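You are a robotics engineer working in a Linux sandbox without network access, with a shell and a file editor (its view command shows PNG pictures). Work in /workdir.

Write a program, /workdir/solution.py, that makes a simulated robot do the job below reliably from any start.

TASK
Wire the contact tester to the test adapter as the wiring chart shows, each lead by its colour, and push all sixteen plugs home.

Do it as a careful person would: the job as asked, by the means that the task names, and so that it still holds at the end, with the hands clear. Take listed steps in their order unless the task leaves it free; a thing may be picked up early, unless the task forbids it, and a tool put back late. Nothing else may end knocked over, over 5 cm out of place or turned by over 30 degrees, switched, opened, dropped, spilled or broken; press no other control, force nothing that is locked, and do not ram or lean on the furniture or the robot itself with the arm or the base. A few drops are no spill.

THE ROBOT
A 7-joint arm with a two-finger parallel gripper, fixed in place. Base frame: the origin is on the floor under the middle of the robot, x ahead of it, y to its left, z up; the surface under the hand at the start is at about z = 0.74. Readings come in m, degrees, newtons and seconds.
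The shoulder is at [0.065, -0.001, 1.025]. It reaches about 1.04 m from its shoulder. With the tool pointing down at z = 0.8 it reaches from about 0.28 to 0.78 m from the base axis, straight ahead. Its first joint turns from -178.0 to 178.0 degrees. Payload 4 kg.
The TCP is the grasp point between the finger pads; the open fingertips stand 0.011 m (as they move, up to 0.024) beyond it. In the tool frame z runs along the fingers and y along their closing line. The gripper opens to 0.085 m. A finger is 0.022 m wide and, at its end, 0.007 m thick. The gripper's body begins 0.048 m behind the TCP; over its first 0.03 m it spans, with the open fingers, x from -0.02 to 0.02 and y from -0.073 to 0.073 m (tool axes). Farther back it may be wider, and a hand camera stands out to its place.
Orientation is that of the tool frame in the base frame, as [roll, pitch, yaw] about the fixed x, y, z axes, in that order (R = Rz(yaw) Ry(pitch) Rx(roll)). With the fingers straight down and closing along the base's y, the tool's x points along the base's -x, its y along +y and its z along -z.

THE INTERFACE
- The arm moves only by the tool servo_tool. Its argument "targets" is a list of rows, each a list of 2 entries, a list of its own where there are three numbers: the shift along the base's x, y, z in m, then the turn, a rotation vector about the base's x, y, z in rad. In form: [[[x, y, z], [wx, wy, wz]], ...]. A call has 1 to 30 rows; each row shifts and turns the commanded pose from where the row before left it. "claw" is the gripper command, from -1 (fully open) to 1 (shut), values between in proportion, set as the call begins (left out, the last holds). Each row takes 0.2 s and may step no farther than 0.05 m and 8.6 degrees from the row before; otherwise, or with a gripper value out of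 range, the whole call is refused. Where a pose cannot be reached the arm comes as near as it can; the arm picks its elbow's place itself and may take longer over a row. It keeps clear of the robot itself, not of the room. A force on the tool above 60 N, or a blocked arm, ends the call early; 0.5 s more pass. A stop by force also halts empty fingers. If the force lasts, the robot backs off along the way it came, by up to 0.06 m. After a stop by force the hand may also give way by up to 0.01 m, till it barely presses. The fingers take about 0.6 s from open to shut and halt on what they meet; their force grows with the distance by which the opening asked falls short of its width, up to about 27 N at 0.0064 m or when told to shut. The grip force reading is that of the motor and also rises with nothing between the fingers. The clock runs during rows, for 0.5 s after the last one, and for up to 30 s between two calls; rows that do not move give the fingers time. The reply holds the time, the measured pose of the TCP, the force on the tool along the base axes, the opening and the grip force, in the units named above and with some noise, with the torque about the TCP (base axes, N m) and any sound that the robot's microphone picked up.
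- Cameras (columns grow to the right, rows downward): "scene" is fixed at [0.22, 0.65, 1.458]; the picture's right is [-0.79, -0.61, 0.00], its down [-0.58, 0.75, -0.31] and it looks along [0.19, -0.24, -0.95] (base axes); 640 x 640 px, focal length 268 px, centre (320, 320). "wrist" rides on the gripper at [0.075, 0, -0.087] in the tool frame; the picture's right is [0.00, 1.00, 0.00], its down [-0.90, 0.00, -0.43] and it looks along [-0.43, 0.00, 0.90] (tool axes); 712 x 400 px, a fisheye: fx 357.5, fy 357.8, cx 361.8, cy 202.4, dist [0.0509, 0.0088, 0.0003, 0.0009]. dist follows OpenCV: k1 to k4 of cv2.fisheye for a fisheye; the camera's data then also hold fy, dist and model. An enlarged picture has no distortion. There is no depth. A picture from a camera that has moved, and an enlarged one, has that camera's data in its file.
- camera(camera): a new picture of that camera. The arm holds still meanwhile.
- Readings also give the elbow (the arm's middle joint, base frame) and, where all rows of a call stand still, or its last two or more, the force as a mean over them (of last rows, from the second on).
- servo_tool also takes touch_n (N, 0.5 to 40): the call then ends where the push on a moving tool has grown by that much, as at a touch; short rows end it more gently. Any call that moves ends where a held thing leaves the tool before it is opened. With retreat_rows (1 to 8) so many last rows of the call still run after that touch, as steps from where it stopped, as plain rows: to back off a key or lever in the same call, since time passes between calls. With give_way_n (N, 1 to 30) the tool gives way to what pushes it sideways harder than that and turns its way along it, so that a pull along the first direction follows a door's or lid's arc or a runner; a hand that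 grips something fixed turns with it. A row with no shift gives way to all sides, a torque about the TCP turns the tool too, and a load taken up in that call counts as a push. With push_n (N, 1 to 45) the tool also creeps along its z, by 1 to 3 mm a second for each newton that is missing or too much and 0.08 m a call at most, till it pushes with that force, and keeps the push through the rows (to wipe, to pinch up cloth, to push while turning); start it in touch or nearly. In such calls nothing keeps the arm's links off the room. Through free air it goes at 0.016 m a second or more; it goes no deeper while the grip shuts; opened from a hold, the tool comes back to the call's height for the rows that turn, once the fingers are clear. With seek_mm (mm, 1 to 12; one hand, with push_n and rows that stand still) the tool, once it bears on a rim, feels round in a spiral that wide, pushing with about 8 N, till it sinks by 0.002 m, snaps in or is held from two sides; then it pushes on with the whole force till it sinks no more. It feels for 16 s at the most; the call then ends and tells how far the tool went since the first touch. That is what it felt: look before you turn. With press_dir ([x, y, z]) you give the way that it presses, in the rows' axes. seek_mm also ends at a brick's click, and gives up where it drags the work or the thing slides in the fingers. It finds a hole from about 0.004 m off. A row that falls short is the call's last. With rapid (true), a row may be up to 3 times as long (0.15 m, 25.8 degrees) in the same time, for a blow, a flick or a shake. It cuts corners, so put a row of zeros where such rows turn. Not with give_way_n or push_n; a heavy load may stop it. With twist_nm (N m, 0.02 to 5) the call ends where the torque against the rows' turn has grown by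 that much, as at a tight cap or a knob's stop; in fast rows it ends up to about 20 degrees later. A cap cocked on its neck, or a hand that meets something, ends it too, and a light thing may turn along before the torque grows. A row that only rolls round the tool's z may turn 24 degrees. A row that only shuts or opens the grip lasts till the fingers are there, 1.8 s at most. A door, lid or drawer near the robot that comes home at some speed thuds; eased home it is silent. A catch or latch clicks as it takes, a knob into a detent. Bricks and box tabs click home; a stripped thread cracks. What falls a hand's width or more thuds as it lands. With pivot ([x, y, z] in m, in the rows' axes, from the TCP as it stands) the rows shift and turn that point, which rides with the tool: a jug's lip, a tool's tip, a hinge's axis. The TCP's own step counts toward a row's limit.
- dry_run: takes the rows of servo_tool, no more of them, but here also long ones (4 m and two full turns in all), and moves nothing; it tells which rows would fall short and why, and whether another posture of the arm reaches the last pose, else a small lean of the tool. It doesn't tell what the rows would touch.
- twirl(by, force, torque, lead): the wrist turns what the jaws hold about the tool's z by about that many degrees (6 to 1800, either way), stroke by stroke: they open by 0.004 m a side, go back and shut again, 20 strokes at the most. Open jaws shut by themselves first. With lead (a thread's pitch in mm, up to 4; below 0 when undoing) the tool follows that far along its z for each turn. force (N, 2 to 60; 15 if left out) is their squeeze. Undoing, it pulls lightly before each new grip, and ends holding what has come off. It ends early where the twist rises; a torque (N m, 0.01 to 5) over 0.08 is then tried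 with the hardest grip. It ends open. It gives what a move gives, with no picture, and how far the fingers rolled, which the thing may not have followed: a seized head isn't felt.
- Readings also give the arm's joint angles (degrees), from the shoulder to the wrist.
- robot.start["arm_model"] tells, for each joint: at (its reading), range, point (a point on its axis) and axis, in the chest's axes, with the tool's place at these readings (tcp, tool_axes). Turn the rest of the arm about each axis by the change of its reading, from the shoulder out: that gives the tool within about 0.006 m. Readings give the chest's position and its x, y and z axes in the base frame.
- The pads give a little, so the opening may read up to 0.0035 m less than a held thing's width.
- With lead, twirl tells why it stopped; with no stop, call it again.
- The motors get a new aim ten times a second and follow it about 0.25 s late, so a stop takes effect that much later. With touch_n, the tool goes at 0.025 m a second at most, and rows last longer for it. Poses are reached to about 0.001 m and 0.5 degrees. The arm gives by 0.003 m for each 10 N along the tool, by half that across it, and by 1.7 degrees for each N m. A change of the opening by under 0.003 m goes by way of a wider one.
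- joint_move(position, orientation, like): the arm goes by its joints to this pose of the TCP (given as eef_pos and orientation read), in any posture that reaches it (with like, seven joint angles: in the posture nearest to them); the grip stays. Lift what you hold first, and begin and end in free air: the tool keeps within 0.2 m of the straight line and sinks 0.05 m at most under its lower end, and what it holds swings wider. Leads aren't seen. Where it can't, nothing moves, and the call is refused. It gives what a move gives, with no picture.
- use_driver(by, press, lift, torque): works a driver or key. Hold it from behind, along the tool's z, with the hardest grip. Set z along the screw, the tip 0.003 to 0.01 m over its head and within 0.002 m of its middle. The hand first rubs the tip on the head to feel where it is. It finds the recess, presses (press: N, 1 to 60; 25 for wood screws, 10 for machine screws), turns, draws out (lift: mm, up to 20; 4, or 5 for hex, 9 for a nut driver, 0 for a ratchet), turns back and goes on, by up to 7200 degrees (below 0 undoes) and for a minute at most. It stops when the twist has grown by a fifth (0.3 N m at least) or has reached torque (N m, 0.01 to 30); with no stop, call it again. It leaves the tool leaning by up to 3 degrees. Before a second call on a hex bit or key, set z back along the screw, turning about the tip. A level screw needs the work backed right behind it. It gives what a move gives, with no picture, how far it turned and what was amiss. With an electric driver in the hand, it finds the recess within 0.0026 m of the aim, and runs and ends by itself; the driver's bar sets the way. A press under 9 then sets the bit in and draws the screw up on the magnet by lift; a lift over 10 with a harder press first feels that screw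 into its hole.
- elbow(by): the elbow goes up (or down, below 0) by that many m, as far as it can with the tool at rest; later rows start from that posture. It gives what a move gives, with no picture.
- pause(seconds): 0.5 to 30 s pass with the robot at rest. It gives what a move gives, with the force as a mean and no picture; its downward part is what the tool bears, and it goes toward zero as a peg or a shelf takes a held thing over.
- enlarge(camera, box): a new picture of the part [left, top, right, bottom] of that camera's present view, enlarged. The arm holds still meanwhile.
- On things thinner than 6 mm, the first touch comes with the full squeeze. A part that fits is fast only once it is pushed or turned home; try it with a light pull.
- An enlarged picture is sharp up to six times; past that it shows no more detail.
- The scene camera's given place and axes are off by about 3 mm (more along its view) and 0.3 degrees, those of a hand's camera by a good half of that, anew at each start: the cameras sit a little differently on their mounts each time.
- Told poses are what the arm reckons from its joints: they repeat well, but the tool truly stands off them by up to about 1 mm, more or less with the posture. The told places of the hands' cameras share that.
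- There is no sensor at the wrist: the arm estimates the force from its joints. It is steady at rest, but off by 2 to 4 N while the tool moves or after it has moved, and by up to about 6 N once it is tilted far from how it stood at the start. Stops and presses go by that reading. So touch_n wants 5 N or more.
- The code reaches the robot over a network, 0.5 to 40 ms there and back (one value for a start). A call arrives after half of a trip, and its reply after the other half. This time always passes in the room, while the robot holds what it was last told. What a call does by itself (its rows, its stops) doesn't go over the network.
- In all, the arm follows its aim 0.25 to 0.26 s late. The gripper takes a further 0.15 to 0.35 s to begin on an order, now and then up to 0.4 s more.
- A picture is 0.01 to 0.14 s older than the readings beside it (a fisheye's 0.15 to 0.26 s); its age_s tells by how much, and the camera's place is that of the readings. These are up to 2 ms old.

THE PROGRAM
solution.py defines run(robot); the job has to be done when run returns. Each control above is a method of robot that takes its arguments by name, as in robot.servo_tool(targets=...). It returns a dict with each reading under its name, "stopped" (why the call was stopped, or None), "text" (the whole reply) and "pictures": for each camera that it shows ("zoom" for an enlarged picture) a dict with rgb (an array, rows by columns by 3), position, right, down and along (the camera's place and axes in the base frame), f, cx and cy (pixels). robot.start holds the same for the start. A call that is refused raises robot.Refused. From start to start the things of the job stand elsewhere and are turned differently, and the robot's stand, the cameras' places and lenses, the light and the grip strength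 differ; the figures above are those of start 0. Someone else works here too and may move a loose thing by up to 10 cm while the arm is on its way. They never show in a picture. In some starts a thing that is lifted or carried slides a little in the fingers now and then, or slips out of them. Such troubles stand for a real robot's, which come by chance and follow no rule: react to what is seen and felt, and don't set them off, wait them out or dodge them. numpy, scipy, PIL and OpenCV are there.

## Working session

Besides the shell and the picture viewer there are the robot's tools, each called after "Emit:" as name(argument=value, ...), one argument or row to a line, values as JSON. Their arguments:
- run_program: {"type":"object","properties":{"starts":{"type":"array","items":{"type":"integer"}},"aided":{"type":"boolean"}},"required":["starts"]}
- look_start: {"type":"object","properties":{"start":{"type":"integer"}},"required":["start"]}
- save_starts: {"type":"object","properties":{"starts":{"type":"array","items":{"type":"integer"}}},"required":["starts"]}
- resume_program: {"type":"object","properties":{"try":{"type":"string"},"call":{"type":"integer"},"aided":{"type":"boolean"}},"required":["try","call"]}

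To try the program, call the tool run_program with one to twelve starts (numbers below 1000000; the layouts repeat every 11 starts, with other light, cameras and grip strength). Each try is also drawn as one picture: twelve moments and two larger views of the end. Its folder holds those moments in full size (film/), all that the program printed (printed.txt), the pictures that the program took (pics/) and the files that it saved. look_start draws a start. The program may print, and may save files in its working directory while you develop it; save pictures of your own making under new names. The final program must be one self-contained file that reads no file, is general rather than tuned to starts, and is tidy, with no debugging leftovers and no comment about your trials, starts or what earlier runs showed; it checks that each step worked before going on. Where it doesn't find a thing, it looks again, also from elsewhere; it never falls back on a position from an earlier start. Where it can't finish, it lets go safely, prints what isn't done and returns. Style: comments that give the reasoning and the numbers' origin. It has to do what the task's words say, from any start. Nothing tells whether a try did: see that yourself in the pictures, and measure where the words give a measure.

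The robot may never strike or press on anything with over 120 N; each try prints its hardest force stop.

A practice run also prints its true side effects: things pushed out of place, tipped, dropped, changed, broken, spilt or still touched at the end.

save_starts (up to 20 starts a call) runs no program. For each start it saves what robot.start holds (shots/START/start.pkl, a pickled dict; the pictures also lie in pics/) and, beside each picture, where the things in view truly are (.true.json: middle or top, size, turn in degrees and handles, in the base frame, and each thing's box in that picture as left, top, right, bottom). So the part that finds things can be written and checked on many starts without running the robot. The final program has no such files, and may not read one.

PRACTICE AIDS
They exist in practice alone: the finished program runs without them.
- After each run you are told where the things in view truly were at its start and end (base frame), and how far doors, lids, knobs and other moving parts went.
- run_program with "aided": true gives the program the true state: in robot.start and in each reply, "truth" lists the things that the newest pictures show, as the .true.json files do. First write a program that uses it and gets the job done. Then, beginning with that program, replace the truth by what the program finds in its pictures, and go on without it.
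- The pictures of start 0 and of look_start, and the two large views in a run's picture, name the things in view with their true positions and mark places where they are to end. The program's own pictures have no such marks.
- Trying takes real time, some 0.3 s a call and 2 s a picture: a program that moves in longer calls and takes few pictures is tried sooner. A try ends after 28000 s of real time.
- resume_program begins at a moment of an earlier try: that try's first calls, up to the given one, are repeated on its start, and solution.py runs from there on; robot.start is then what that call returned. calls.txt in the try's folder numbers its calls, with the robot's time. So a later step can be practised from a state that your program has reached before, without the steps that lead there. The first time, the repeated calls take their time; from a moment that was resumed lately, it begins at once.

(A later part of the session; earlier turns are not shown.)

Emit:
run_program(
  starts=[0,1,2,3,4,5,6,7,8,9,10,17],
  aided=true,
)

```text
start 0: the program ran to its end; ended at 1219 s after 816 calls; force stops 0; side effects: none; picture: runs/017_start0/film.png
truly, at the start (base frame, m): red test lead middle [0.668, 0.055, 0.743]; red test plug middle [0.558, 0.115, 0.746], turned 151.0 degrees; red test plug middle [0.587, 0.146, 0.746], turned 147.0 degrees; blue test lead middle [0.162, 0.629, 0.743]; blue test plug middle [0.249, 0.541, 0.746], turned 146.0 degrees; blue test plug middle [0.273, 0.574, 0.746], turned 144.0 degrees; yellow test lead middle [0.827, 0.231, 0.743]; yellow test plug middle [0.704, 0.245, 0.746], turned 176.0 degrees; yellow test plug middle [0.715, 0.284, 0.746], turned 162.0 degrees; green test lead middle [0.007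, 0.512, 0.743]; green test plug middle [0.101, 0.431, 0.746], turned 174.0 degrees; green test plug middle [0.122, 0.465, 0.746], turned 156.0 degrees; white test lead middle [0.216, 0.717, 0.743]; white test plug middle [0.289, 0.617, 0.746], turned 142.0 degrees; white test plug middle [0.317, 0.645, 0.746], turned 132.0 degrees; black test lead middle [0.564, -0.055, 0.742]
truly, at the end (base frame, m): red test lead middle [0.407, 0.389, 0.842]; red test plug middle [0.288, 0.469, 0.802], turned 110.0 degrees; red test plug middle [0.489, 0.268, 0.802], turned -10.0 degrees; blue test lead middle [0.392, 0.368, 0.835]; blue test plug middle [0.412, 0.251, 0.802], turned 180.0 degrees; blue test plug middle [0.317, 0.439, 0.802], turned -75.0 degrees; yellow test lead middle [0.348, 0.374, 0.817]; yellow test plug middle [0.347, 0.409, 0.802], turned 94.0 degrees; yellow test plug middle [0.429, 0.327, 0.803], turned 2.0 degrees; green test lead middle [0.379, 0.262, 0.82]; green test plug middle [0.377, 0.38, 0.802], turned 140.0 degrees; green test plug middle [0.472, 0.192, 0.802], turned -15.0 degrees; white test lead middle [0.338, 0.344, 0.839]; white test plug middle [0.459, 0.298, 0.802], turned -175.0 degrees; white test plug middle [0.241, 0.422, 0.802], turned -64.0 degrees; black test lead middle [0.358, 0.308, 0.823]
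green lead: the fingers don't hold the plug's body; looking again
All sixteen plugs are home.

start 1: the program ran to its end; ended at 1703 s after 1163 calls; force stops 0; side effects: none; picture: runs/017_start1/film.png
truly, at the start (base frame, m): red test lead middle [0.719, -0.014, 0.744]; red test plug middle [0.652, 0.09, 0.746], turned -164.0 degrees; red test plug middle [0.689, 0.107, 0.746], turned 155.0 degrees; blue test lead middle [0.273, 0.61, 0.743]; blue test plug middle [0.343, 0.508, 0.746], turned 136.0 degrees; blue test plug middle [0.372, 0.536, 0.746], turned 133.0 degrees; yellow test lead middle [0.88, 0.135, 0.743]; yellow test plug middle [0.798, 0.227, 0.746], turned 134.0 degrees; yellow test plug middle [0.831, 0.249, 0.746], turned 120.0 degrees; green test lead middle [0.136, 0.559, 0.743]; green test plug middle [0.189, 0.447, 0.746], turned 130.0 degrees; green test plug middle [0.222, 0.47, 0.746], turned 120.0 degrees; white test lead middle [0.342, 0.727, 0.743]; white test plug middle [0.382, 0.61, 0.746], turned 124.0 degrees; white test plug middle [0.418, 0.629, 0.746], turned 114.0 degrees; black test lead middle [0.699, -0.077, 0.744]
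truly, at the end (base frame, m): red test lead middle [0.475, 0.31, 0.87]; red test plug middle [0.595, 0.233, 0.802], turned -21.0 degrees; red test plug middle [0.394, 0.433, 0.802], turned 15.0 degrees; blue test lead middle [0.506, 0.332, 0.829]; blue test plug middle [0.518, 0.216, 0.802], turned 169.0 degrees; blue test plug middle [0.424, 0.404, 0.802], turned -90.0 degrees; yellow test lead middle [0.489, 0.269, 0.831]; yellow test plug middle [0.453, 0.374, 0.802], turned 180.0 degrees; yellow test plug middle [0.535, 0.292, 0.802], turned -21.0 degrees; green test lead middle [0.483, 0.235, 0.832]; green test plug middle [0.483, 0.344, 0.802], turned -99.0 degrees; green test plug middle [0.578, 0.156, 0.803], turned -124.0 degrees; white test lead middle [0.432, 0.31, 0.831]; white test plug middle [0.565, 0.262, 0.802], turned -175.0 degrees; white test plug middle [0.347, 0.387, 0.802], turned -71.0 degrees; black test lead middle [0.458, 0.26, 0.845]
black lead: the plug is no longer where it was seen; looking again
black lead: the plug is no longer where it was seen; looking again
black lead: the plug is no longer where it was seen; looking again
black lead: the plug is no longer where it was seen; looking again
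black lead: the plug is no longer where it was seen; looking again
black lead: the plug is no longer where it was seen; looking again
black lead: the plug is no longer where it was seen; looking again
All sixteen plugs are home.

start 2: the program ran to its end; ended at 1166 s after 782 calls; force stops 0; side effects: none; picture: runs/017_start2/film.png
truly, at the start (base frame, m): red test lead middle [0.674, 0.025, 0.743]; red test plug middle [0.57, 0.093, 0.746], turned 141.0 degrees; red test plug middle [0.597, 0.122, 0.746], turned 133.0 degrees; blue test lead middle [0.217, 0.637, 0.743]; blue test plug middle [0.267, 0.524, 0.746], turned 125.0 degrees; blue test plug middle [0.301, 0.546, 0.746], turned 122.0 degrees; yellow test lead middle [0.842, 0.17, 0.743]; yellow test plug middle [0.74, 0.241, 0.746], turned 148.0 degrees; green test lead middle [0.06, 0.534, 0.743]; green test plug middle [0.124, 0.427, 0.746], turned 136.0 degrees; green test plug middle [0.155, 0.453, 0.746], turned 126.0 degrees; white test lead middle [0.276, 0.714, 0.743]; white test plug middle [0.335, 0.605, 0.746], turned 134.0 degrees; white test plug middle [0.367, 0.63, 0.746], turned 124.0 degrees; black test lead middle [0.594, -0.035, 0.743]; black test plug middle [0.491, 0.033, 0.746], turned 143.0 degrees
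truly, at the end (base frame, m): red test lead middle [0.442, 0.352, 0.84]; red test plug middle [0.323, 0.433, 0.802], turned 110.0 degrees; red test plug middle [0.524, 0.233, 0.802], turned -15.0 degrees; blue test lead middle [0.433, 0.33, 0.831]; blue test plug middle [0.448, 0.216, 0.802], turned 170.0 degrees; blue test plug middle [0.353, 0.404, 0.803], turned -90.0 degrees; yellow test lead middle [0.482, 0.343, 0.812]; yellow test plug middle [0.465, 0.292, 0.802], turned 35.0 degrees; yellow test plug middle [0.383, 0.374, 0.802], turned 2.0 degrees; green test lead middle [0.458, 0.25, 0.83]; green test plug middle [0.412, 0.344, 0.802], turned -70.0 degrees; green test plug middle [0.507, 0.156, 0.802], turned -25.0 degrees; white test lead middle [0.369, 0.296, 0.843]; white test plug middle [0.494, 0.262, 0.802], turned -146.0 degrees; white test plug middle [0.277, 0.387, 0.802], turned -65.0 degrees; black test lead middle [0.395, 0.274, 0.825]
All sixteen plugs are home.

start 3: the program ran to its end; ended at 1144 s after 772 calls; force stops 0; side effects: none; picture: runs/017_start3/film.png
truly, at the start (base frame, m): red test lead middle [0.602, 0.007, 0.743]; red test plug middle [0.513, 0.096, 0.746], turned 133.0 degrees; red test plug middle [0.548, 0.116, 0.746], turned 122.0 degrees; blue test lead middle [0.123, 0.595, 0.743]; blue test plug middle [0.208, 0.505, 0.746], turned 144.0 degrees; blue test plug middle [0.232, 0.537, 0.746], turned 142.0 degrees; yellow test lead middle [0.708, 0.103, 0.743]; yellow test plug middle [0.635, 0.203, 0.746], turned 127.0 degrees; yellow test plug middle [0.671, 0.221, 0.746], turned 116.0 degrees; green test lead middle [0.02, 0.488, 0.743]; green test plug middle [0.103, 0.396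, 0.746], turned 147.0 degrees; green test plug middle [0.128, 0.427, 0.746], turned 137.0 degrees; white test lead middle [0.148, 0.664, 0.743]; white test plug middle [0.257, 0.606, 0.746], turned 167.0 degrees; white test plug middle [0.27, 0.643, 0.746], turned 157.0 degrees; black test lead middle [0.527, -0.031, 0.743]
truly, at the end (base frame, m): red test lead middle [0.373, 0.353, 0.844]; red test plug middle [0.252, 0.433, 0.802], turned 110.0 degrees; red test plug middle [0.453, 0.233, 0.802], turned -20.0 degrees; blue test lead middle [0.359, 0.331, 0.835]; blue test plug middle [0.377, 0.216, 0.802], turned -171.0 degrees; blue test plug middle [0.282, 0.404, 0.802], turned -80.0 degrees; yellow test lead middle [0.303, 0.306, 0.818]; yellow test plug middle [0.312, 0.374, 0.802], turned 180.0 degrees; yellow test plug middle [0.394, 0.292, 0.802], turned -145.0 degrees; green test lead middle [0.381, 0.244, 0.831]; green test plug middle [0.341, 0.344, 0.802], turned -80.0 degrees; green test plug middle [0.436, 0.156, 0.802], turned -7.0 degrees; white test lead middle [0.299, 0.31, 0.833]; white test plug middle [0.423, 0.262, 0.802], turned -175.0 degrees; white test plug middle [0.206, 0.387, 0.802], turned -63.0 degrees; black test lead middle [0.315, 0.273, 0.827]
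All sixteen plugs are home.

start 4: the program ran to its end; ended at 1123 s after 719 calls; force stops 0; side effects: none; picture: runs/017_start4/film.png
truly, at the start (base frame, m): red test lead middle [0.772, 0.053, 0.744]; red test plug middle [0.659, 0.092, 0.746], turned 148.0 degrees; red test plug middle [0.672, 0.131, 0.746], turned 163.0 degrees; blue test lead middle [0.243, 0.679, 0.743]; blue test plug middle [0.293, 0.566, 0.746], turned 124.0 degrees; blue test plug middle [0.326, 0.588, 0.746], turned 122.0 degrees; yellow test lead middle [0.819, 0.161, 0.743]; yellow test plug middle [0.734, 0.251, 0.746], turned 135.0 degrees; yellow test plug middle [0.767, 0.273, 0.746], turned 123.0 degrees; green test lead middle [0.114, 0.592, 0.743]; green test plug middle [0.149, 0.473, 0.746], turned 122.0 degrees; green test plug middle [0.185, 0.49, 0.746], turned 112.0 degrees; white test lead middle [0.3, 0.762, 0.743]; white test plug middle [0.356, 0.652, 0.746], turned 132.0 degrees; white test plug middle [0.388, 0.675, 0.746], turned 122.0 degrees; black test lead middle [0.638, -0.025, 0.743]
truly, at the end (base frame, m): red test lead middle [0.744, 0.111, 0.743]; red test plug middle [0.62, 0.09, 0.746], turned -128.0 degrees; red test plug middle [0.625, 0.157, 0.746], turned 93.0 degrees; blue test lead middle [0.243, 0.679, 0.743]; blue test plug middle [0.293, 0.566, 0.746], turned 124.0 degrees; blue test plug middle [0.326, 0.588, 0.746], turned 122.0 degrees; yellow test lead middle [0.419, 0.372, 0.835]; yellow test plug middle [0.418, 0.41, 0.802], turned 90.0 degrees; yellow test plug middle [0.5, 0.327, 0.803], turned 7.0 degrees; green test lead middle [0.114, 0.592, 0.743]; green test plug middle [0.149, 0.473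, 0.746], turned 122.0 degrees; green test plug middle [0.185, 0.49, 0.746], turned 112.0 degrees; white test lead middle [0.3, 0.762, 0.743]; white test plug middle [0.356, 0.652, 0.746], turned 132.0 degrees; white test plug middle [0.388, 0.675, 0.746], turned 122.0 degrees; black test lead middle [0.638, -0.025, 0.743]
looking again
black lead: the arm didn't get there (it fell short); looking again
black lead: the arm didn't get there (it fell short); looking again
black lead: the arm didn't get there (it fell short); looking again
black lead: the arm didn't get there (it fell short); looking again
black lead: the arm didn't get there (it fell short); looking again
black lead: the arm didn't get there (it fell short); looking again
black lead: the arm didn't get there (it fell short); looking again
black lead: the arm didn't get there (it fell short); looking again
white lead: the arm didn't get there (it fell short); looking again
white lead: the arm didn't get there (it fell short); looking again
white lead: the arm didn't get there (it fell short); looking again
white lead: the arm didn't get there (it fell short); looking again
white lead: the arm didn't get there (it fell short); looking again
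white lead: the arm didn't get there (it fell short); looking again
white lead: the arm didn't get there (it fell short); looking again
white lead: the arm didn't get there (it fell short); looking again
white lead: the arm didn't get there (it fell short); looking again
orange lead: the arm didn't get there (it fell short); looking again
orange lead: the arm didn't get there (it fell short); looking again
orange lead: the arm didn't get there (it fell short); looking again
orange lead: the arm didn't get there (it fell short); looking again
orange lead: the arm didn't get there (it fell short); looking again
orange lead: the arm didn't get there (it fell short); looking again
orange lead: the arm didn't get there (it fell short); looking again
orange lead: the arm didn't get there (it fell short); looking again
orange lead: the arm didn't get there (it fell short); looking again
red lead: the arm didn't get there (it fell short); looking again
red lead: the arm didn't get there (it fell short); looking again
red lead: the arm didn't get there (it fell short); looking again
red lead: the arm didn't get there (it fell short); looking again
red lead: the arm didn't get there (it fell short); looking again
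red lead: the arm didn't get there (it fell short); looking again
red lead: the arm didn't get there (it fell short); looking again
red lead: the arm didn't get there (it fell short); looking again
red lead: the arm didn't get there (it fell short); looking again
Stopped: the arm didn't get there (it fell short)
Not done: sockets 1, 2, 3, 4, 5, 6, 7, 8, A, B, C, D, E, F, G, H

start 5: the program ran to its end; ended at 2446 s after 1864 calls; force stops 0; side effects: none; picture: runs/017_start5/film.png
truly, at the start (base frame, m): red test lead middle [0.772, 0.045, 0.743]; red test plug middle [0.685, 0.132, 0.746], turned -167.0 degrees; red test plug middle [0.715, 0.156, 0.746], turned -171.0 degrees; blue test lead middle [0.258, 0.66, 0.743]; blue test plug middle [0.344, 0.572, 0.746], turned 145.0 degrees; blue test plug middle [0.368, 0.604, 0.746], turned 143.0 degrees; yellow test lead middle [0.965, 0.219, 0.743]; yellow test plug middle [0.864, 0.29, 0.746], turned 147.0 degrees; yellow test plug middle [0.892, 0.319, 0.746], turned 133.0 degrees; green test lead middle [0.163, 0.491, 0.742]; green test plug middle [0.265, 0.421, 0.746], turned -136.0 degrees; green test plug middle [0.282, 0.457, 0.746], turned -149.0 degrees; white test lead middle [0.362, 0.731, 0.743]; white test plug middle [0.457, 0.651, 0.746], turned 156.0 degrees; white test plug middle [0.477, 0.686, 0.746], turned 146.0 degrees; black test lead middle [0.736, 0.006, 0.743]
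truly, at the end (base frame, m): red test lead middle [0.511, 0.337, 0.835]; red test plug middle [0.63, 0.268, 0.802], turned -104.0 degrees; red test plug middle [0.429, 0.469, 0.802], turned 10.0 degrees; blue test lead middle [0.457, 0.323, 0.828]; blue test plug middle [0.459, 0.439, 0.802], turned -79.0 degrees; blue test plug middle [0.553, 0.251, 0.802], turned -5.0 degrees; yellow test lead middle [0.965, 0.219, 0.743]; yellow test plug middle [0.864, 0.29, 0.746], turned 147.0 degrees; yellow test plug middle [0.892, 0.319, 0.746], turned 133.0 degrees; green test lead middle [0.525, 0.275, 0.829]; green test plug middle [0.518, 0.38, 0.802], turned -130.0 degrees; green test plug middle [0.613, 0.192, 0.802], turned -116.0 degrees; white test lead middle [0.51, 0.4, 0.842]; white test plug middle [0.6, 0.298, 0.802], turned -175.0 degrees; white test plug middle [0.383, 0.422, 0.802], turned -90.0 degrees; black test lead middle [0.528, 0.327, 0.823]
yellow lead: the fingers can't get at the plug; looking again
yellow lead: the fingers can't get at the plug; looking again
yellow lead: no yellow plug can be taken; looking again
yellow lead: the fingers can't get at the plug; looking again
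yellow lead: no yellow plug can be taken; looking again
yellow lead: no yellow plug can be taken; looking again
yellow lead: no yellow plug can be taken; looking again
yellow lead: the fingers can't get at the plug; looking again
yellow lead: no yellow plug can be taken; looking again
black lead: something lies under the fingers; looking again
black lead: the fingers don't hold the plug's body; looking again
red lead: the arm didn't get there (it fell short); looking again
yellow lead: no yellow plug can be taken; looking again
yellow lead: no yellow plug can be taken; looking again
yellow lead: no yellow plug can be taken; looking again
yellow lead: no yellow plug can be taken; looking again
yellow lead: no yellow plug can be taken; looking again
yellow lead: no yellow plug can be taken; looking again
yellow lead: no yellow plug can be taken; looking again
yellow lead: no yellow plug can be taken; looking again
yellow lead: no yellow plug can be taken; looking again
yellow lead: no yellow plug can be taken; looking again
yellow lead: no yellow plug can be taken; looking again
yellow lead: no yellow plug can be taken; looking again
yellow lead: no yellow plug can be taken; looking again
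yellow lead: no yellow plug can be taken; looking again
yellow lead: no yellow plug can be taken; looking again
yellow lead: no yellow plug can be taken; looking again
yellow lead: no yellow plug can be taken; looking again
yellow lead: no yellow plug can be taken; looking again
yellow lead: no yellow plug can be taken; looking again
yellow lead: no yellow plug can be taken; looking again
yellow lead: no yellow plug can be taken; looking again
yellow lead: no yellow plug can be taken; looking again
yellow lead: no yellow plug can be taken; looking again
yellow lead: no yellow plug can be taken; looking again
yellow lead: no yellow plug can be taken; looking again
yellow lead: no yellow plug can be taken; looking again
yellow lead: no yellow plug can be taken; looking again
Not done: sockets 3, A

start 6: the program ran to its end; ended at 51 s after 30 calls; force stops 0; side effects: none; picture: runs/017_start6/film.png
truly, at the start (base frame, m): red test lead middle [0.88, 0.028, 0.744]; red test plug middle [0.76, 0.057, 0.746], turned 83.0 degrees; red test plug middle [0.774, 0.092, 0.746], turned 89.0 degrees; blue test lead middle [0.352, 0.604, 0.743]; blue test plug middle [0.419, 0.499, 0.746], turned 129.0 degrees; blue test plug middle [0.449, 0.526, 0.746], turned 128.0 degrees; yellow test lead middle [0.935, 0.117, 0.743]; yellow test plug middle [0.854, 0.207, 0.746], turned -140.0 degrees; yellow test plug middle [0.885, 0.233, 0.746], turned 158.0 degrees; green test lead middle [0.2, 0.456, 0.742]; green test plug middle [0.302, 0.386, 0.746], turned -147.0 degrees; green test plug middle [0.319, 0.423, 0.746], turned -155.0 degrees; white test lead middle [0.344, 0.688, 0.743]; white test plug middle [0.436, 0.604, 0.746], turned 145.0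 degrees; white test plug middle [0.457, 0.638, 0.746], turned 147.0 degrees; black test lead middle [0.77, -0.071, 0.743]
truly, at the end (base frame, m): red test lead middle [0.88, 0.028, 0.744]; red test plug middle [0.76, 0.057, 0.746], turned 83.0 degrees; red test plug middle [0.774, 0.092, 0.746], turned 89.0 degrees; blue test lead middle [0.352, 0.604, 0.743]; blue test plug middle [0.419, 0.499, 0.746], turned 129.0 degrees; blue test plug middle [0.449, 0.526, 0.746], turned 128.0 degrees; yellow test lead middle [0.935, 0.117, 0.743]; yellow test plug middle [0.854, 0.207, 0.746], turned -140.0 degrees; yellow test plug middle [0.885, 0.233, 0.746], turned 158.0 degrees; green test lead middle [0.2, 0.456, 0.742]; green test plug middle [0.302, 0.386, 0.746], turned -147.0 degrees; green test plug middle [0.319, 0.423, 0.746], turned -155.0 degrees; white test lead middle [0.344, 0.688, 0.743]; white test plug middle [0.436, 0.604, 0.746], turned 145.0 degrees; white test plug middle [0.457, 0.638, 0.746], turned 147.0 degrees; black test lead middle [0.77, -0.071, 0.743]
Stopped: the arm didn't get there (it fell short)
Not done: sockets 1, 2, 3, 4, 5, 6, 7, 8, A, B, C, D, E, F, G, H

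start 7: the program ran to its end; ended at 1234 s after 874 calls; force stops 0; side effects: none; picture: runs/017_start7/film.png
truly, at the start (base frame, m): red test lead middle [0.697, -0.047, 0.743]; red test plug middle [0.588, 0.011, 0.746], turned 143.0 degrees; red test plug middle [0.611, 0.044, 0.746], turned 129.0 degrees; blue test lead middle [0.218, 0.55, 0.743]; blue test plug middle [0.27, 0.437, 0.746], turned 126.0 degrees; blue test plug middle [0.303, 0.46, 0.746], turned 123.0 degrees; yellow test lead middle [0.771, 0.026, 0.743]; yellow test plug middle [0.7, 0.126, 0.746], turned 119.0 degrees; yellow test plug middle [0.732, 0.143, 0.746], turned 114.0 degrees; green test lead middle [0.096, 0.421, 0.743]; green test plug middle [0.165, 0.318, 0.746], turned 139.0 degrees; green test plug middle [0.194, 0.345, 0.746], turned 129.0 degrees; white test lead middle [0.243, 0.627, 0.743]; white test plug middle [0.319, 0.529, 0.746], turned 143.0 degrees; white test plug middle [0.347, 0.559, 0.746], turned 133.0 degrees; black test lead middle [0.607, -0.1, 0.743]
truly, at the end (base frame, m): red test lead middle [0.446, 0.28, 0.847]; red test plug middle [0.323, 0.363, 0.802], turned 90.0 degrees; red test plug middle [0.524, 0.162, 0.802], turned -29.0 degrees; blue test lead middle [0.435, 0.254, 0.834]; blue test plug middle [0.448, 0.145, 0.802], turned -99.0 degrees; blue test plug middle [0.353, 0.333, 0.802], turned -90.0 degrees; yellow test lead middle [0.389, 0.238, 0.825]; yellow test plug middle [0.383, 0.303, 0.802], turned 86.0 degrees; yellow test plug middle [0.464, 0.221, 0.802], turned -20.0 degrees; green test lead middle [0.456, 0.185, 0.839]; green test plug middle [0.412, 0.274, 0.802], turned -90.0 degrees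; green test plug middle [0.507, 0.085, 0.802], turned -30.0 degrees; white test lead middle [0.37, 0.224, 0.84]; white test plug middle [0.494, 0.192, 0.802], turned -171.0 degrees; white test plug middle [0.277, 0.316, 0.802], turned -44.0 degrees; black test lead middle [0.394, 0.202, 0.827]
All sixteen plugs are home.

start 8: the program ran to its end; ended at 1194 s after 785 calls; force stops 0; side effects: none; picture: runs/017_start8/film.png
truly, at the start (base frame, m): red test lead middle [0.818, -0.028, 0.743]; red test plug middle [0.715, 0.042, 0.746], turned 140.0 degrees; red test plug middle [0.743, 0.071, 0.746], turned 132.0 degrees; blue test lead middle [0.323, 0.58, 0.743]; blue test plug middle [0.377, 0.469, 0.746], turned 127.0 degrees; blue test plug middle [0.41, 0.492, 0.746], turned 124.0 degrees; yellow test lead middle [0.911, 0.066, 0.743]; yellow test plug middle [0.818, 0.148, 0.746], turned 141.0 degrees; yellow test plug middle [0.849, 0.174, 0.746], turned 127.0 degrees; green test lead middle [0.164, 0.432, 0.743]; green test plug middle [0.258, 0.351, 0.746], turned 164.0 degrees; green test plug middle [0.279, 0.386, 0.746], turned 147.0 degrees; white test lead middle [0.387, 0.675, 0.743]; white test plug middle [0.442, 0.564, 0.746], turned 132.0 degrees; white test plug middle [0.475, 0.587, 0.746], turned 122.0 degrees; black test lead middle [0.696, -0.094, 0.743]
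truly, at the end (base frame, m): red test lead middle [0.526, 0.29, 0.883]; red test plug middle [0.63, 0.197, 0.802], turned -30.0 degrees; red test plug middle [0.429, 0.398, 0.802], turned -80.0 degrees; blue test lead middle [0.54, 0.295, 0.831]; blue test plug middle [0.554, 0.18, 0.802], turned 170.0 degrees; blue test plug middle [0.459, 0.368, 0.802], turned -90.0 degrees; yellow test lead middle [0.498, 0.241, 0.83]; yellow test plug middle [0.571, 0.257, 0.802], turned -46.0 degrees; yellow test plug middle [0.488, 0.339, 0.802], turned 0.0 degrees; green test lead middle [0.531, 0.191, 0.83]; green test plug middle [0.518, 0.309, 0.802], turned 141.0 degrees; green test plug middle [0.613, 0.121, 0.802], turned -121.0 degrees; white test lead middle [0.478, 0.271, 0.858]; white test plug middle [0.6, 0.227, 0.802], turned -175.0 degrees; white test plug middle [0.383, 0.352, 0.802], turned -90.0 degrees; black test lead middle [0.501, 0.238, 0.83]
All sixteen plugs are home.

start 9: the program ran to its end; ended at 2305 s after 1681 calls; force stops 1, the hardest at 60 N; side effects: none; picture: runs/017_start9/film.png
truly, at the start (base frame, m): red test lead middle [0.667, -0.017, 0.743]; red test plug middle [0.562, 0.05, 0.746], turned 142.0 degrees; red test plug middle [0.589, 0.079, 0.746], turned 133.0 degrees; blue test lead middle [0.157, 0.568, 0.743]; blue test plug middle [0.239, 0.475, 0.746], turned 142.0 degrees; blue test plug middle [0.264, 0.506, 0.746], turned 140.0 degrees; yellow test lead middle [0.772, 0.101, 0.743]; yellow test plug middle [0.685, 0.19, 0.746], turned 137.0 degrees; yellow test plug middle [0.718, 0.213, 0.746], turned 123.0 degrees; green test lead middle [0.012, 0.478, 0.743]; green test plug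 middle [0.081, 0.374, 0.746], turned 139.0 degrees; green test plug middle [0.11, 0.402, 0.746], turned 129.0 degrees; white test lead middle [0.206, 0.653, 0.743]; white test plug middle [0.286, 0.557, 0.746], turned 145.0 degrees; white test plug middle [0.312, 0.588, 0.746], turned 135.0 degrees; black test lead middle [0.544, -0.091, 0.743]
truly, at the end (base frame, m): red test lead middle [0.412, 0.319, 0.838]; red test plug middle [0.489, 0.197, 0.802], turned -10.0 degrees; red test plug middle [0.288, 0.398, 0.802], turned -75.0 degrees; blue test lead middle [0.387, 0.288, 0.829]; blue test plug middle [0.412, 0.18, 0.802], turned 178.0 degrees; blue test plug middle [0.317, 0.368, 0.802], turned -76.0 degrees; yellow test lead middle [0.349, 0.26, 0.826]; yellow test plug middle [0.347, 0.339, 0.803], turned -171.0 degrees; yellow test plug middle [0.429, 0.257, 0.802], turned -174.0 degrees; green test lead middle [0.414, 0.231, 0.831]; green test plug middle [0.377, 0.309, 0.802], turned -128.0 degrees; green test plug middle [0.472, 0.121, 0.802], turned 70.0 degrees; white test lead middle [0.325, 0.278, 0.841]; white test plug middle [0.459, 0.227, 0.802], turned -176.0 degrees; white test plug middle [0.241, 0.351, 0.802], turned -47.0 degrees; black test lead middle [0.349, 0.228, 0.818]
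green lead: the arm didn't get there (it fell short); looking again
green lead: the arm didn't get there (it fell short); looking again
green lead: the arm didn't get there (it fell short); looking again
orange lead: the pin didn't find its socket; looking again
purple lead: no plug stands in socket E; looking again
purple lead: the fingers can't get at socket 8; looking again
purple lead: the fingers can't get at socket 8; looking again
purple lead: the fingers can't get at socket 8; looking again
purple lead: the fingers can't get at socket 8; looking again
purple lead: the fingers can't get at socket 8; looking again
purple lead: the fingers can't get at socket 8; looking again
purple lead: the fingers can't get at socket 8; looking again
purple lead: the arm didn't get there (it fell short); looking again
purple lead: the arm didn't get there (it fell short); looking again
purple lead: the arm didn't get there (it fell short); looking again
purple lead: the arm didn't get there (it fell short); looking again
purple lead: the arm didn't get there (it fell short); looking again
purple lead: the arm didn't get there (it fell short); looking again
purple lead: the arm didn't get there (it fell short); looking again
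purple lead: the arm didn't get there (it fell short); looking again
purple lead: the arm didn't get there (it fell short); looking again
purple lead: the arm didn't get there (it fell short); looking again
purple lead: the arm didn't get there (it fell short); looking again
purple lead: the arm didn't get there (it fell short); looking again
purple lead: the arm didn't get there (it fell short); looking again
purple lead: the arm didn't get there (it fell short); looking again
purple lead: the arm didn't get there (it fell short); looking again
purple lead: the arm didn't get there (it fell short); looking again
purple lead: the arm didn't get there (it fell short); looking again
purple lead: the arm didn't get there (it fell short); looking again
purple lead: the arm didn't get there (it fell short); looking again
purple lead: the arm didn't get there (it fell short); looking again
Not done: sockets 7, 8, E

start 10: the program ran to its end; ended at 5197 s after 3672 calls; force stops 2, the hardest at 63 N; side effects: none; picture: runs/017_start10/film.png
truly, at the start (base frame, m): red test lead middle [0.738, 0.087, 0.743]; red test plug middle [0.639, 0.161, 0.746], turned -54.0 degrees; red test plug middle [0.666, 0.188, 0.746], turned 137.0 degrees; blue test lead middle [0.253, 0.738, 0.743]; blue test plug middle [0.302, 0.627, 0.746], turned 62.0 degrees; blue test plug middle [0.338, 0.646, 0.746], turned 54.0 degrees; yellow test lead middle [0.874, 0.239, 0.743]; yellow test plug middle [0.759, 0.285, 0.746], turned 161.0 degrees; yellow test plug middle [0.779, 0.319, 0.746], turned 147.0 degrees; green test lead middle [0.128, 0.634, 0.743]; green test plug middle [0.172, 0.518, 0.746], turned 126.0 degrees; green test plug middle [0.207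, 0.539, 0.746], turned 116.0 degrees; white test lead middle [0.26, 0.76, 0.745]; white test plug middle [0.371, 0.702, 0.746], turned 9.0 degrees; white test plug middle [0.381, 0.74, 0.746], turned 47.0 degrees; black test lead middle [0.705, 0.069, 0.743]
truly, at the end (base frame, m): red test lead middle [0.73, 0.083, 0.744]; red test plug middle [0.639, 0.162, 0.748], turned -41.0 degrees; red test plug middle [0.646, 0.173, 0.746], turned 135.0 degrees; blue test lead middle [0.468, 0.416, 0.838]; blue test plug middle [0.483, 0.322, 0.802], turned 55.0 degrees; blue test plug middle [0.388, 0.51, 0.802], turned 80.0 degrees; yellow test lead middle [0.435, 0.448, 0.825]; yellow test plug middle [0.418, 0.48, 0.802], turned 179.0 degrees; yellow test plug middle [0.5, 0.398, 0.802], turned 10.0 degrees; green test lead middle [0.441, 0.326, 0.836]; green test plug middle [0.542, 0.262, 0.802], turned 155.0 degrees; green test plug middle [0.447, 0.45, 0.802], turned 111.0 degrees; white test lead middle [0.431, 0.469, 0.831]; white test plug middle [0.53, 0.369, 0.802], turned -90.0 degrees; white test plug middle [0.312, 0.493, 0.802], turned 109.0 degrees; black test lead middle [0.704, 0.186, 0.746]
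ooking again
red lead: no red plug can be taken; looking again
red lead: no red plug can be taken; looking again
red lead: no red plug can be taken; looking again
red lead: no red plug can be taken; looking again
red lead: no red plug can be taken; looking again
red lead: no red plug can be taken; looking again
red lead: no red plug can be taken; looking again
red lead: no red plug can be taken; looking again
blue lead: the fingers can't get at socket F; looking again
blue lead: the fingers can't get at socket F; looking again
blue lead: the plug is no longer where it was seen; looking again
black lead: no black plug can be taken; looking again
black lead: no black plug can be taken; looking again
black lead: no black plug can be taken; looking again
black lead: no black plug can be taken; looking again
black lead: no black plug can be taken; looking again
black lead: no black plug can be taken; looking again
black lead: no black plug can be taken; looking again
black lead: no black plug can be taken; looking again
black lead: no black plug can be taken; looking again
red lead: no red plug can be taken; looking again
red lead: no red plug can be taken; looking again
red lead: no red plug can be taken; looking again
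red lead: no red plug can be taken; looking again
red lead: no red plug can be taken; looking again
red lead: no red plug can be taken; looking again
red lead: no red plug can be taken; looking again
red lead: no red plug can be taken; looking again
red lead: no red plug can be taken; looking again
black lead: no black plug can be taken; looking again
black lead: no black plug can be taken; looking again
black lead: no black plug can be taken; looking again
black lead: no black plug can be taken; looking again
black lead: no black plug can be taken; looking again
black lead: no black plug can be taken; looking again
black lead: no black plug can be taken; looking again
black lead: no black plug can be taken; looking again
black lead: no black plug can be taken; looking again
red lead: no red plug can be taken; looking again
red lead: no red plug can be taken; looking again
red lead: no red plug can be taken; looking again
red lead: no red plug can be taken; looking again
red lead: no red plug can be taken; looking again
red lead: no red plug can be taken; looking again
red lead: no red plug can be taken; looking again
red lead: no red plug can be taken; looking again
red lead: no red plug can be taken; looking again
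Not done: sockets 1, 6, C, G

start 17: the program ran to its end; ended at 1308 s after 846 calls; force stops 0; side effects: none; picture: runs/017_start17/film.png
truly, at the start (base frame, m): red test lead middle [0.88, 0.028, 0.744]; red test plug middle [0.76, 0.057, 0.746], turned 83.0 degrees; red test plug middle [0.774, 0.092, 0.746], turned 89.0 degrees; blue test lead middle [0.352, 0.604, 0.743]; blue test plug middle [0.419, 0.499, 0.746], turned 129.0 degrees; blue test plug middle [0.449, 0.526, 0.746], turned 128.0 degrees; yellow test lead middle [0.935, 0.117, 0.743]; yellow test plug middle [0.854, 0.207, 0.746], turned -140.0 degrees; yellow test plug middle [0.885, 0.233, 0.746], turned 158.0 degrees; green test lead middle [0.2, 0.456, 0.742]; green test plug middle [0.302, 0.386, 0.746], turned -147.0 degrees; green test plug middle [0.319, 0.423, 0.746], turned -155.0 degrees; white test lead middle [0.344, 0.688, 0.743]; white test plug middle [0.436, 0.604, 0.746], turned 145.0 degrees; white test plug middle [0.457, 0.638, 0.746], turned 147.0 degrees; black test lead middle [0.77, -0.071, 0.743]
truly, at the end (base frame, m): red test lead middle [0.543, 0.31, 0.869]; red test plug middle [0.665, 0.233, 0.802], turned -45.0 degrees; red test plug middle [0.465, 0.434, 0.802], turned -80.0 degrees; blue test lead middle [0.493, 0.288, 0.831]; blue test plug middle [0.494, 0.404, 0.802], turned -44.0 degrees; blue test plug middle [0.589, 0.216, 0.802], turned -10.0 degrees; yellow test lead middle [0.517, 0.283, 0.835]; yellow test plug middle [0.524, 0.374, 0.802], turned -5.0 degrees; yellow test plug middle [0.606, 0.292, 0.802], turned -140.0 degrees; green test lead middle [0.551, 0.235, 0.845]; green test plug middle [0.554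, 0.344, 0.802], turned -129.0 degrees; green test plug middle [0.648, 0.156, 0.802], turned -100.0 degrees; white test lead middle [0.519, 0.315, 0.86]; white test plug middle [0.636, 0.262, 0.802], turned -175.0 degrees; white test plug middle [0.418, 0.387, 0.802], turned -90.0 degrees; black test lead middle [0.516, 0.247, 0.858]
purple lead: something lies under the fingers; looking again
purple lead: the fingers don't hold the plug's body; looking again
All sixteen plugs are home.
```

```bash
cd /workdir; ls; wc -l src/*.py; ls runs | tail -15; cat dev/mk.sh; cat dev/e0.py; cat dev/lg.sh
```

```text
dev
pics
runs
shots
solution.py
src
start0
  134 src/10_base.py
   81 src/15_shapes.py
  206 src/20_arm.py
   93 src/25_see.py
  122 src/30_bench.py
   67 src/35_chart.py
  325 src/40_plugs.py
  564 src/50_work.py
  215 src/60_job.py
   37 src/90_dev.py
 1844 total
015_start8
016_start1
016_start8
017_start0
017_start1
017_start10
017_start17
017_start2
017_start3
017_start4
017_start5
017_start6
017_start7
017_start8
017_start9
#!/bin/bash
cd /workdir; cat src/[1-8]*.py src/90_dev.py $1 > solution.py; python3 -m pyflakes solution.py 2>/dev/null | head; python3 -c "import ast;ast.parse(open('solution.py').read())"
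#!/bin/bash
# lg.sh run from to [exclude]
awk -v a=$2 -v b=$3 '/^\[/{n=substr($1,2)+0; if(n>=a&&n<=b) print}' /workdir/runs/*$1/log.txt | grep -v "${4:-zzzz}" | cut -c1-${W:-170}
```

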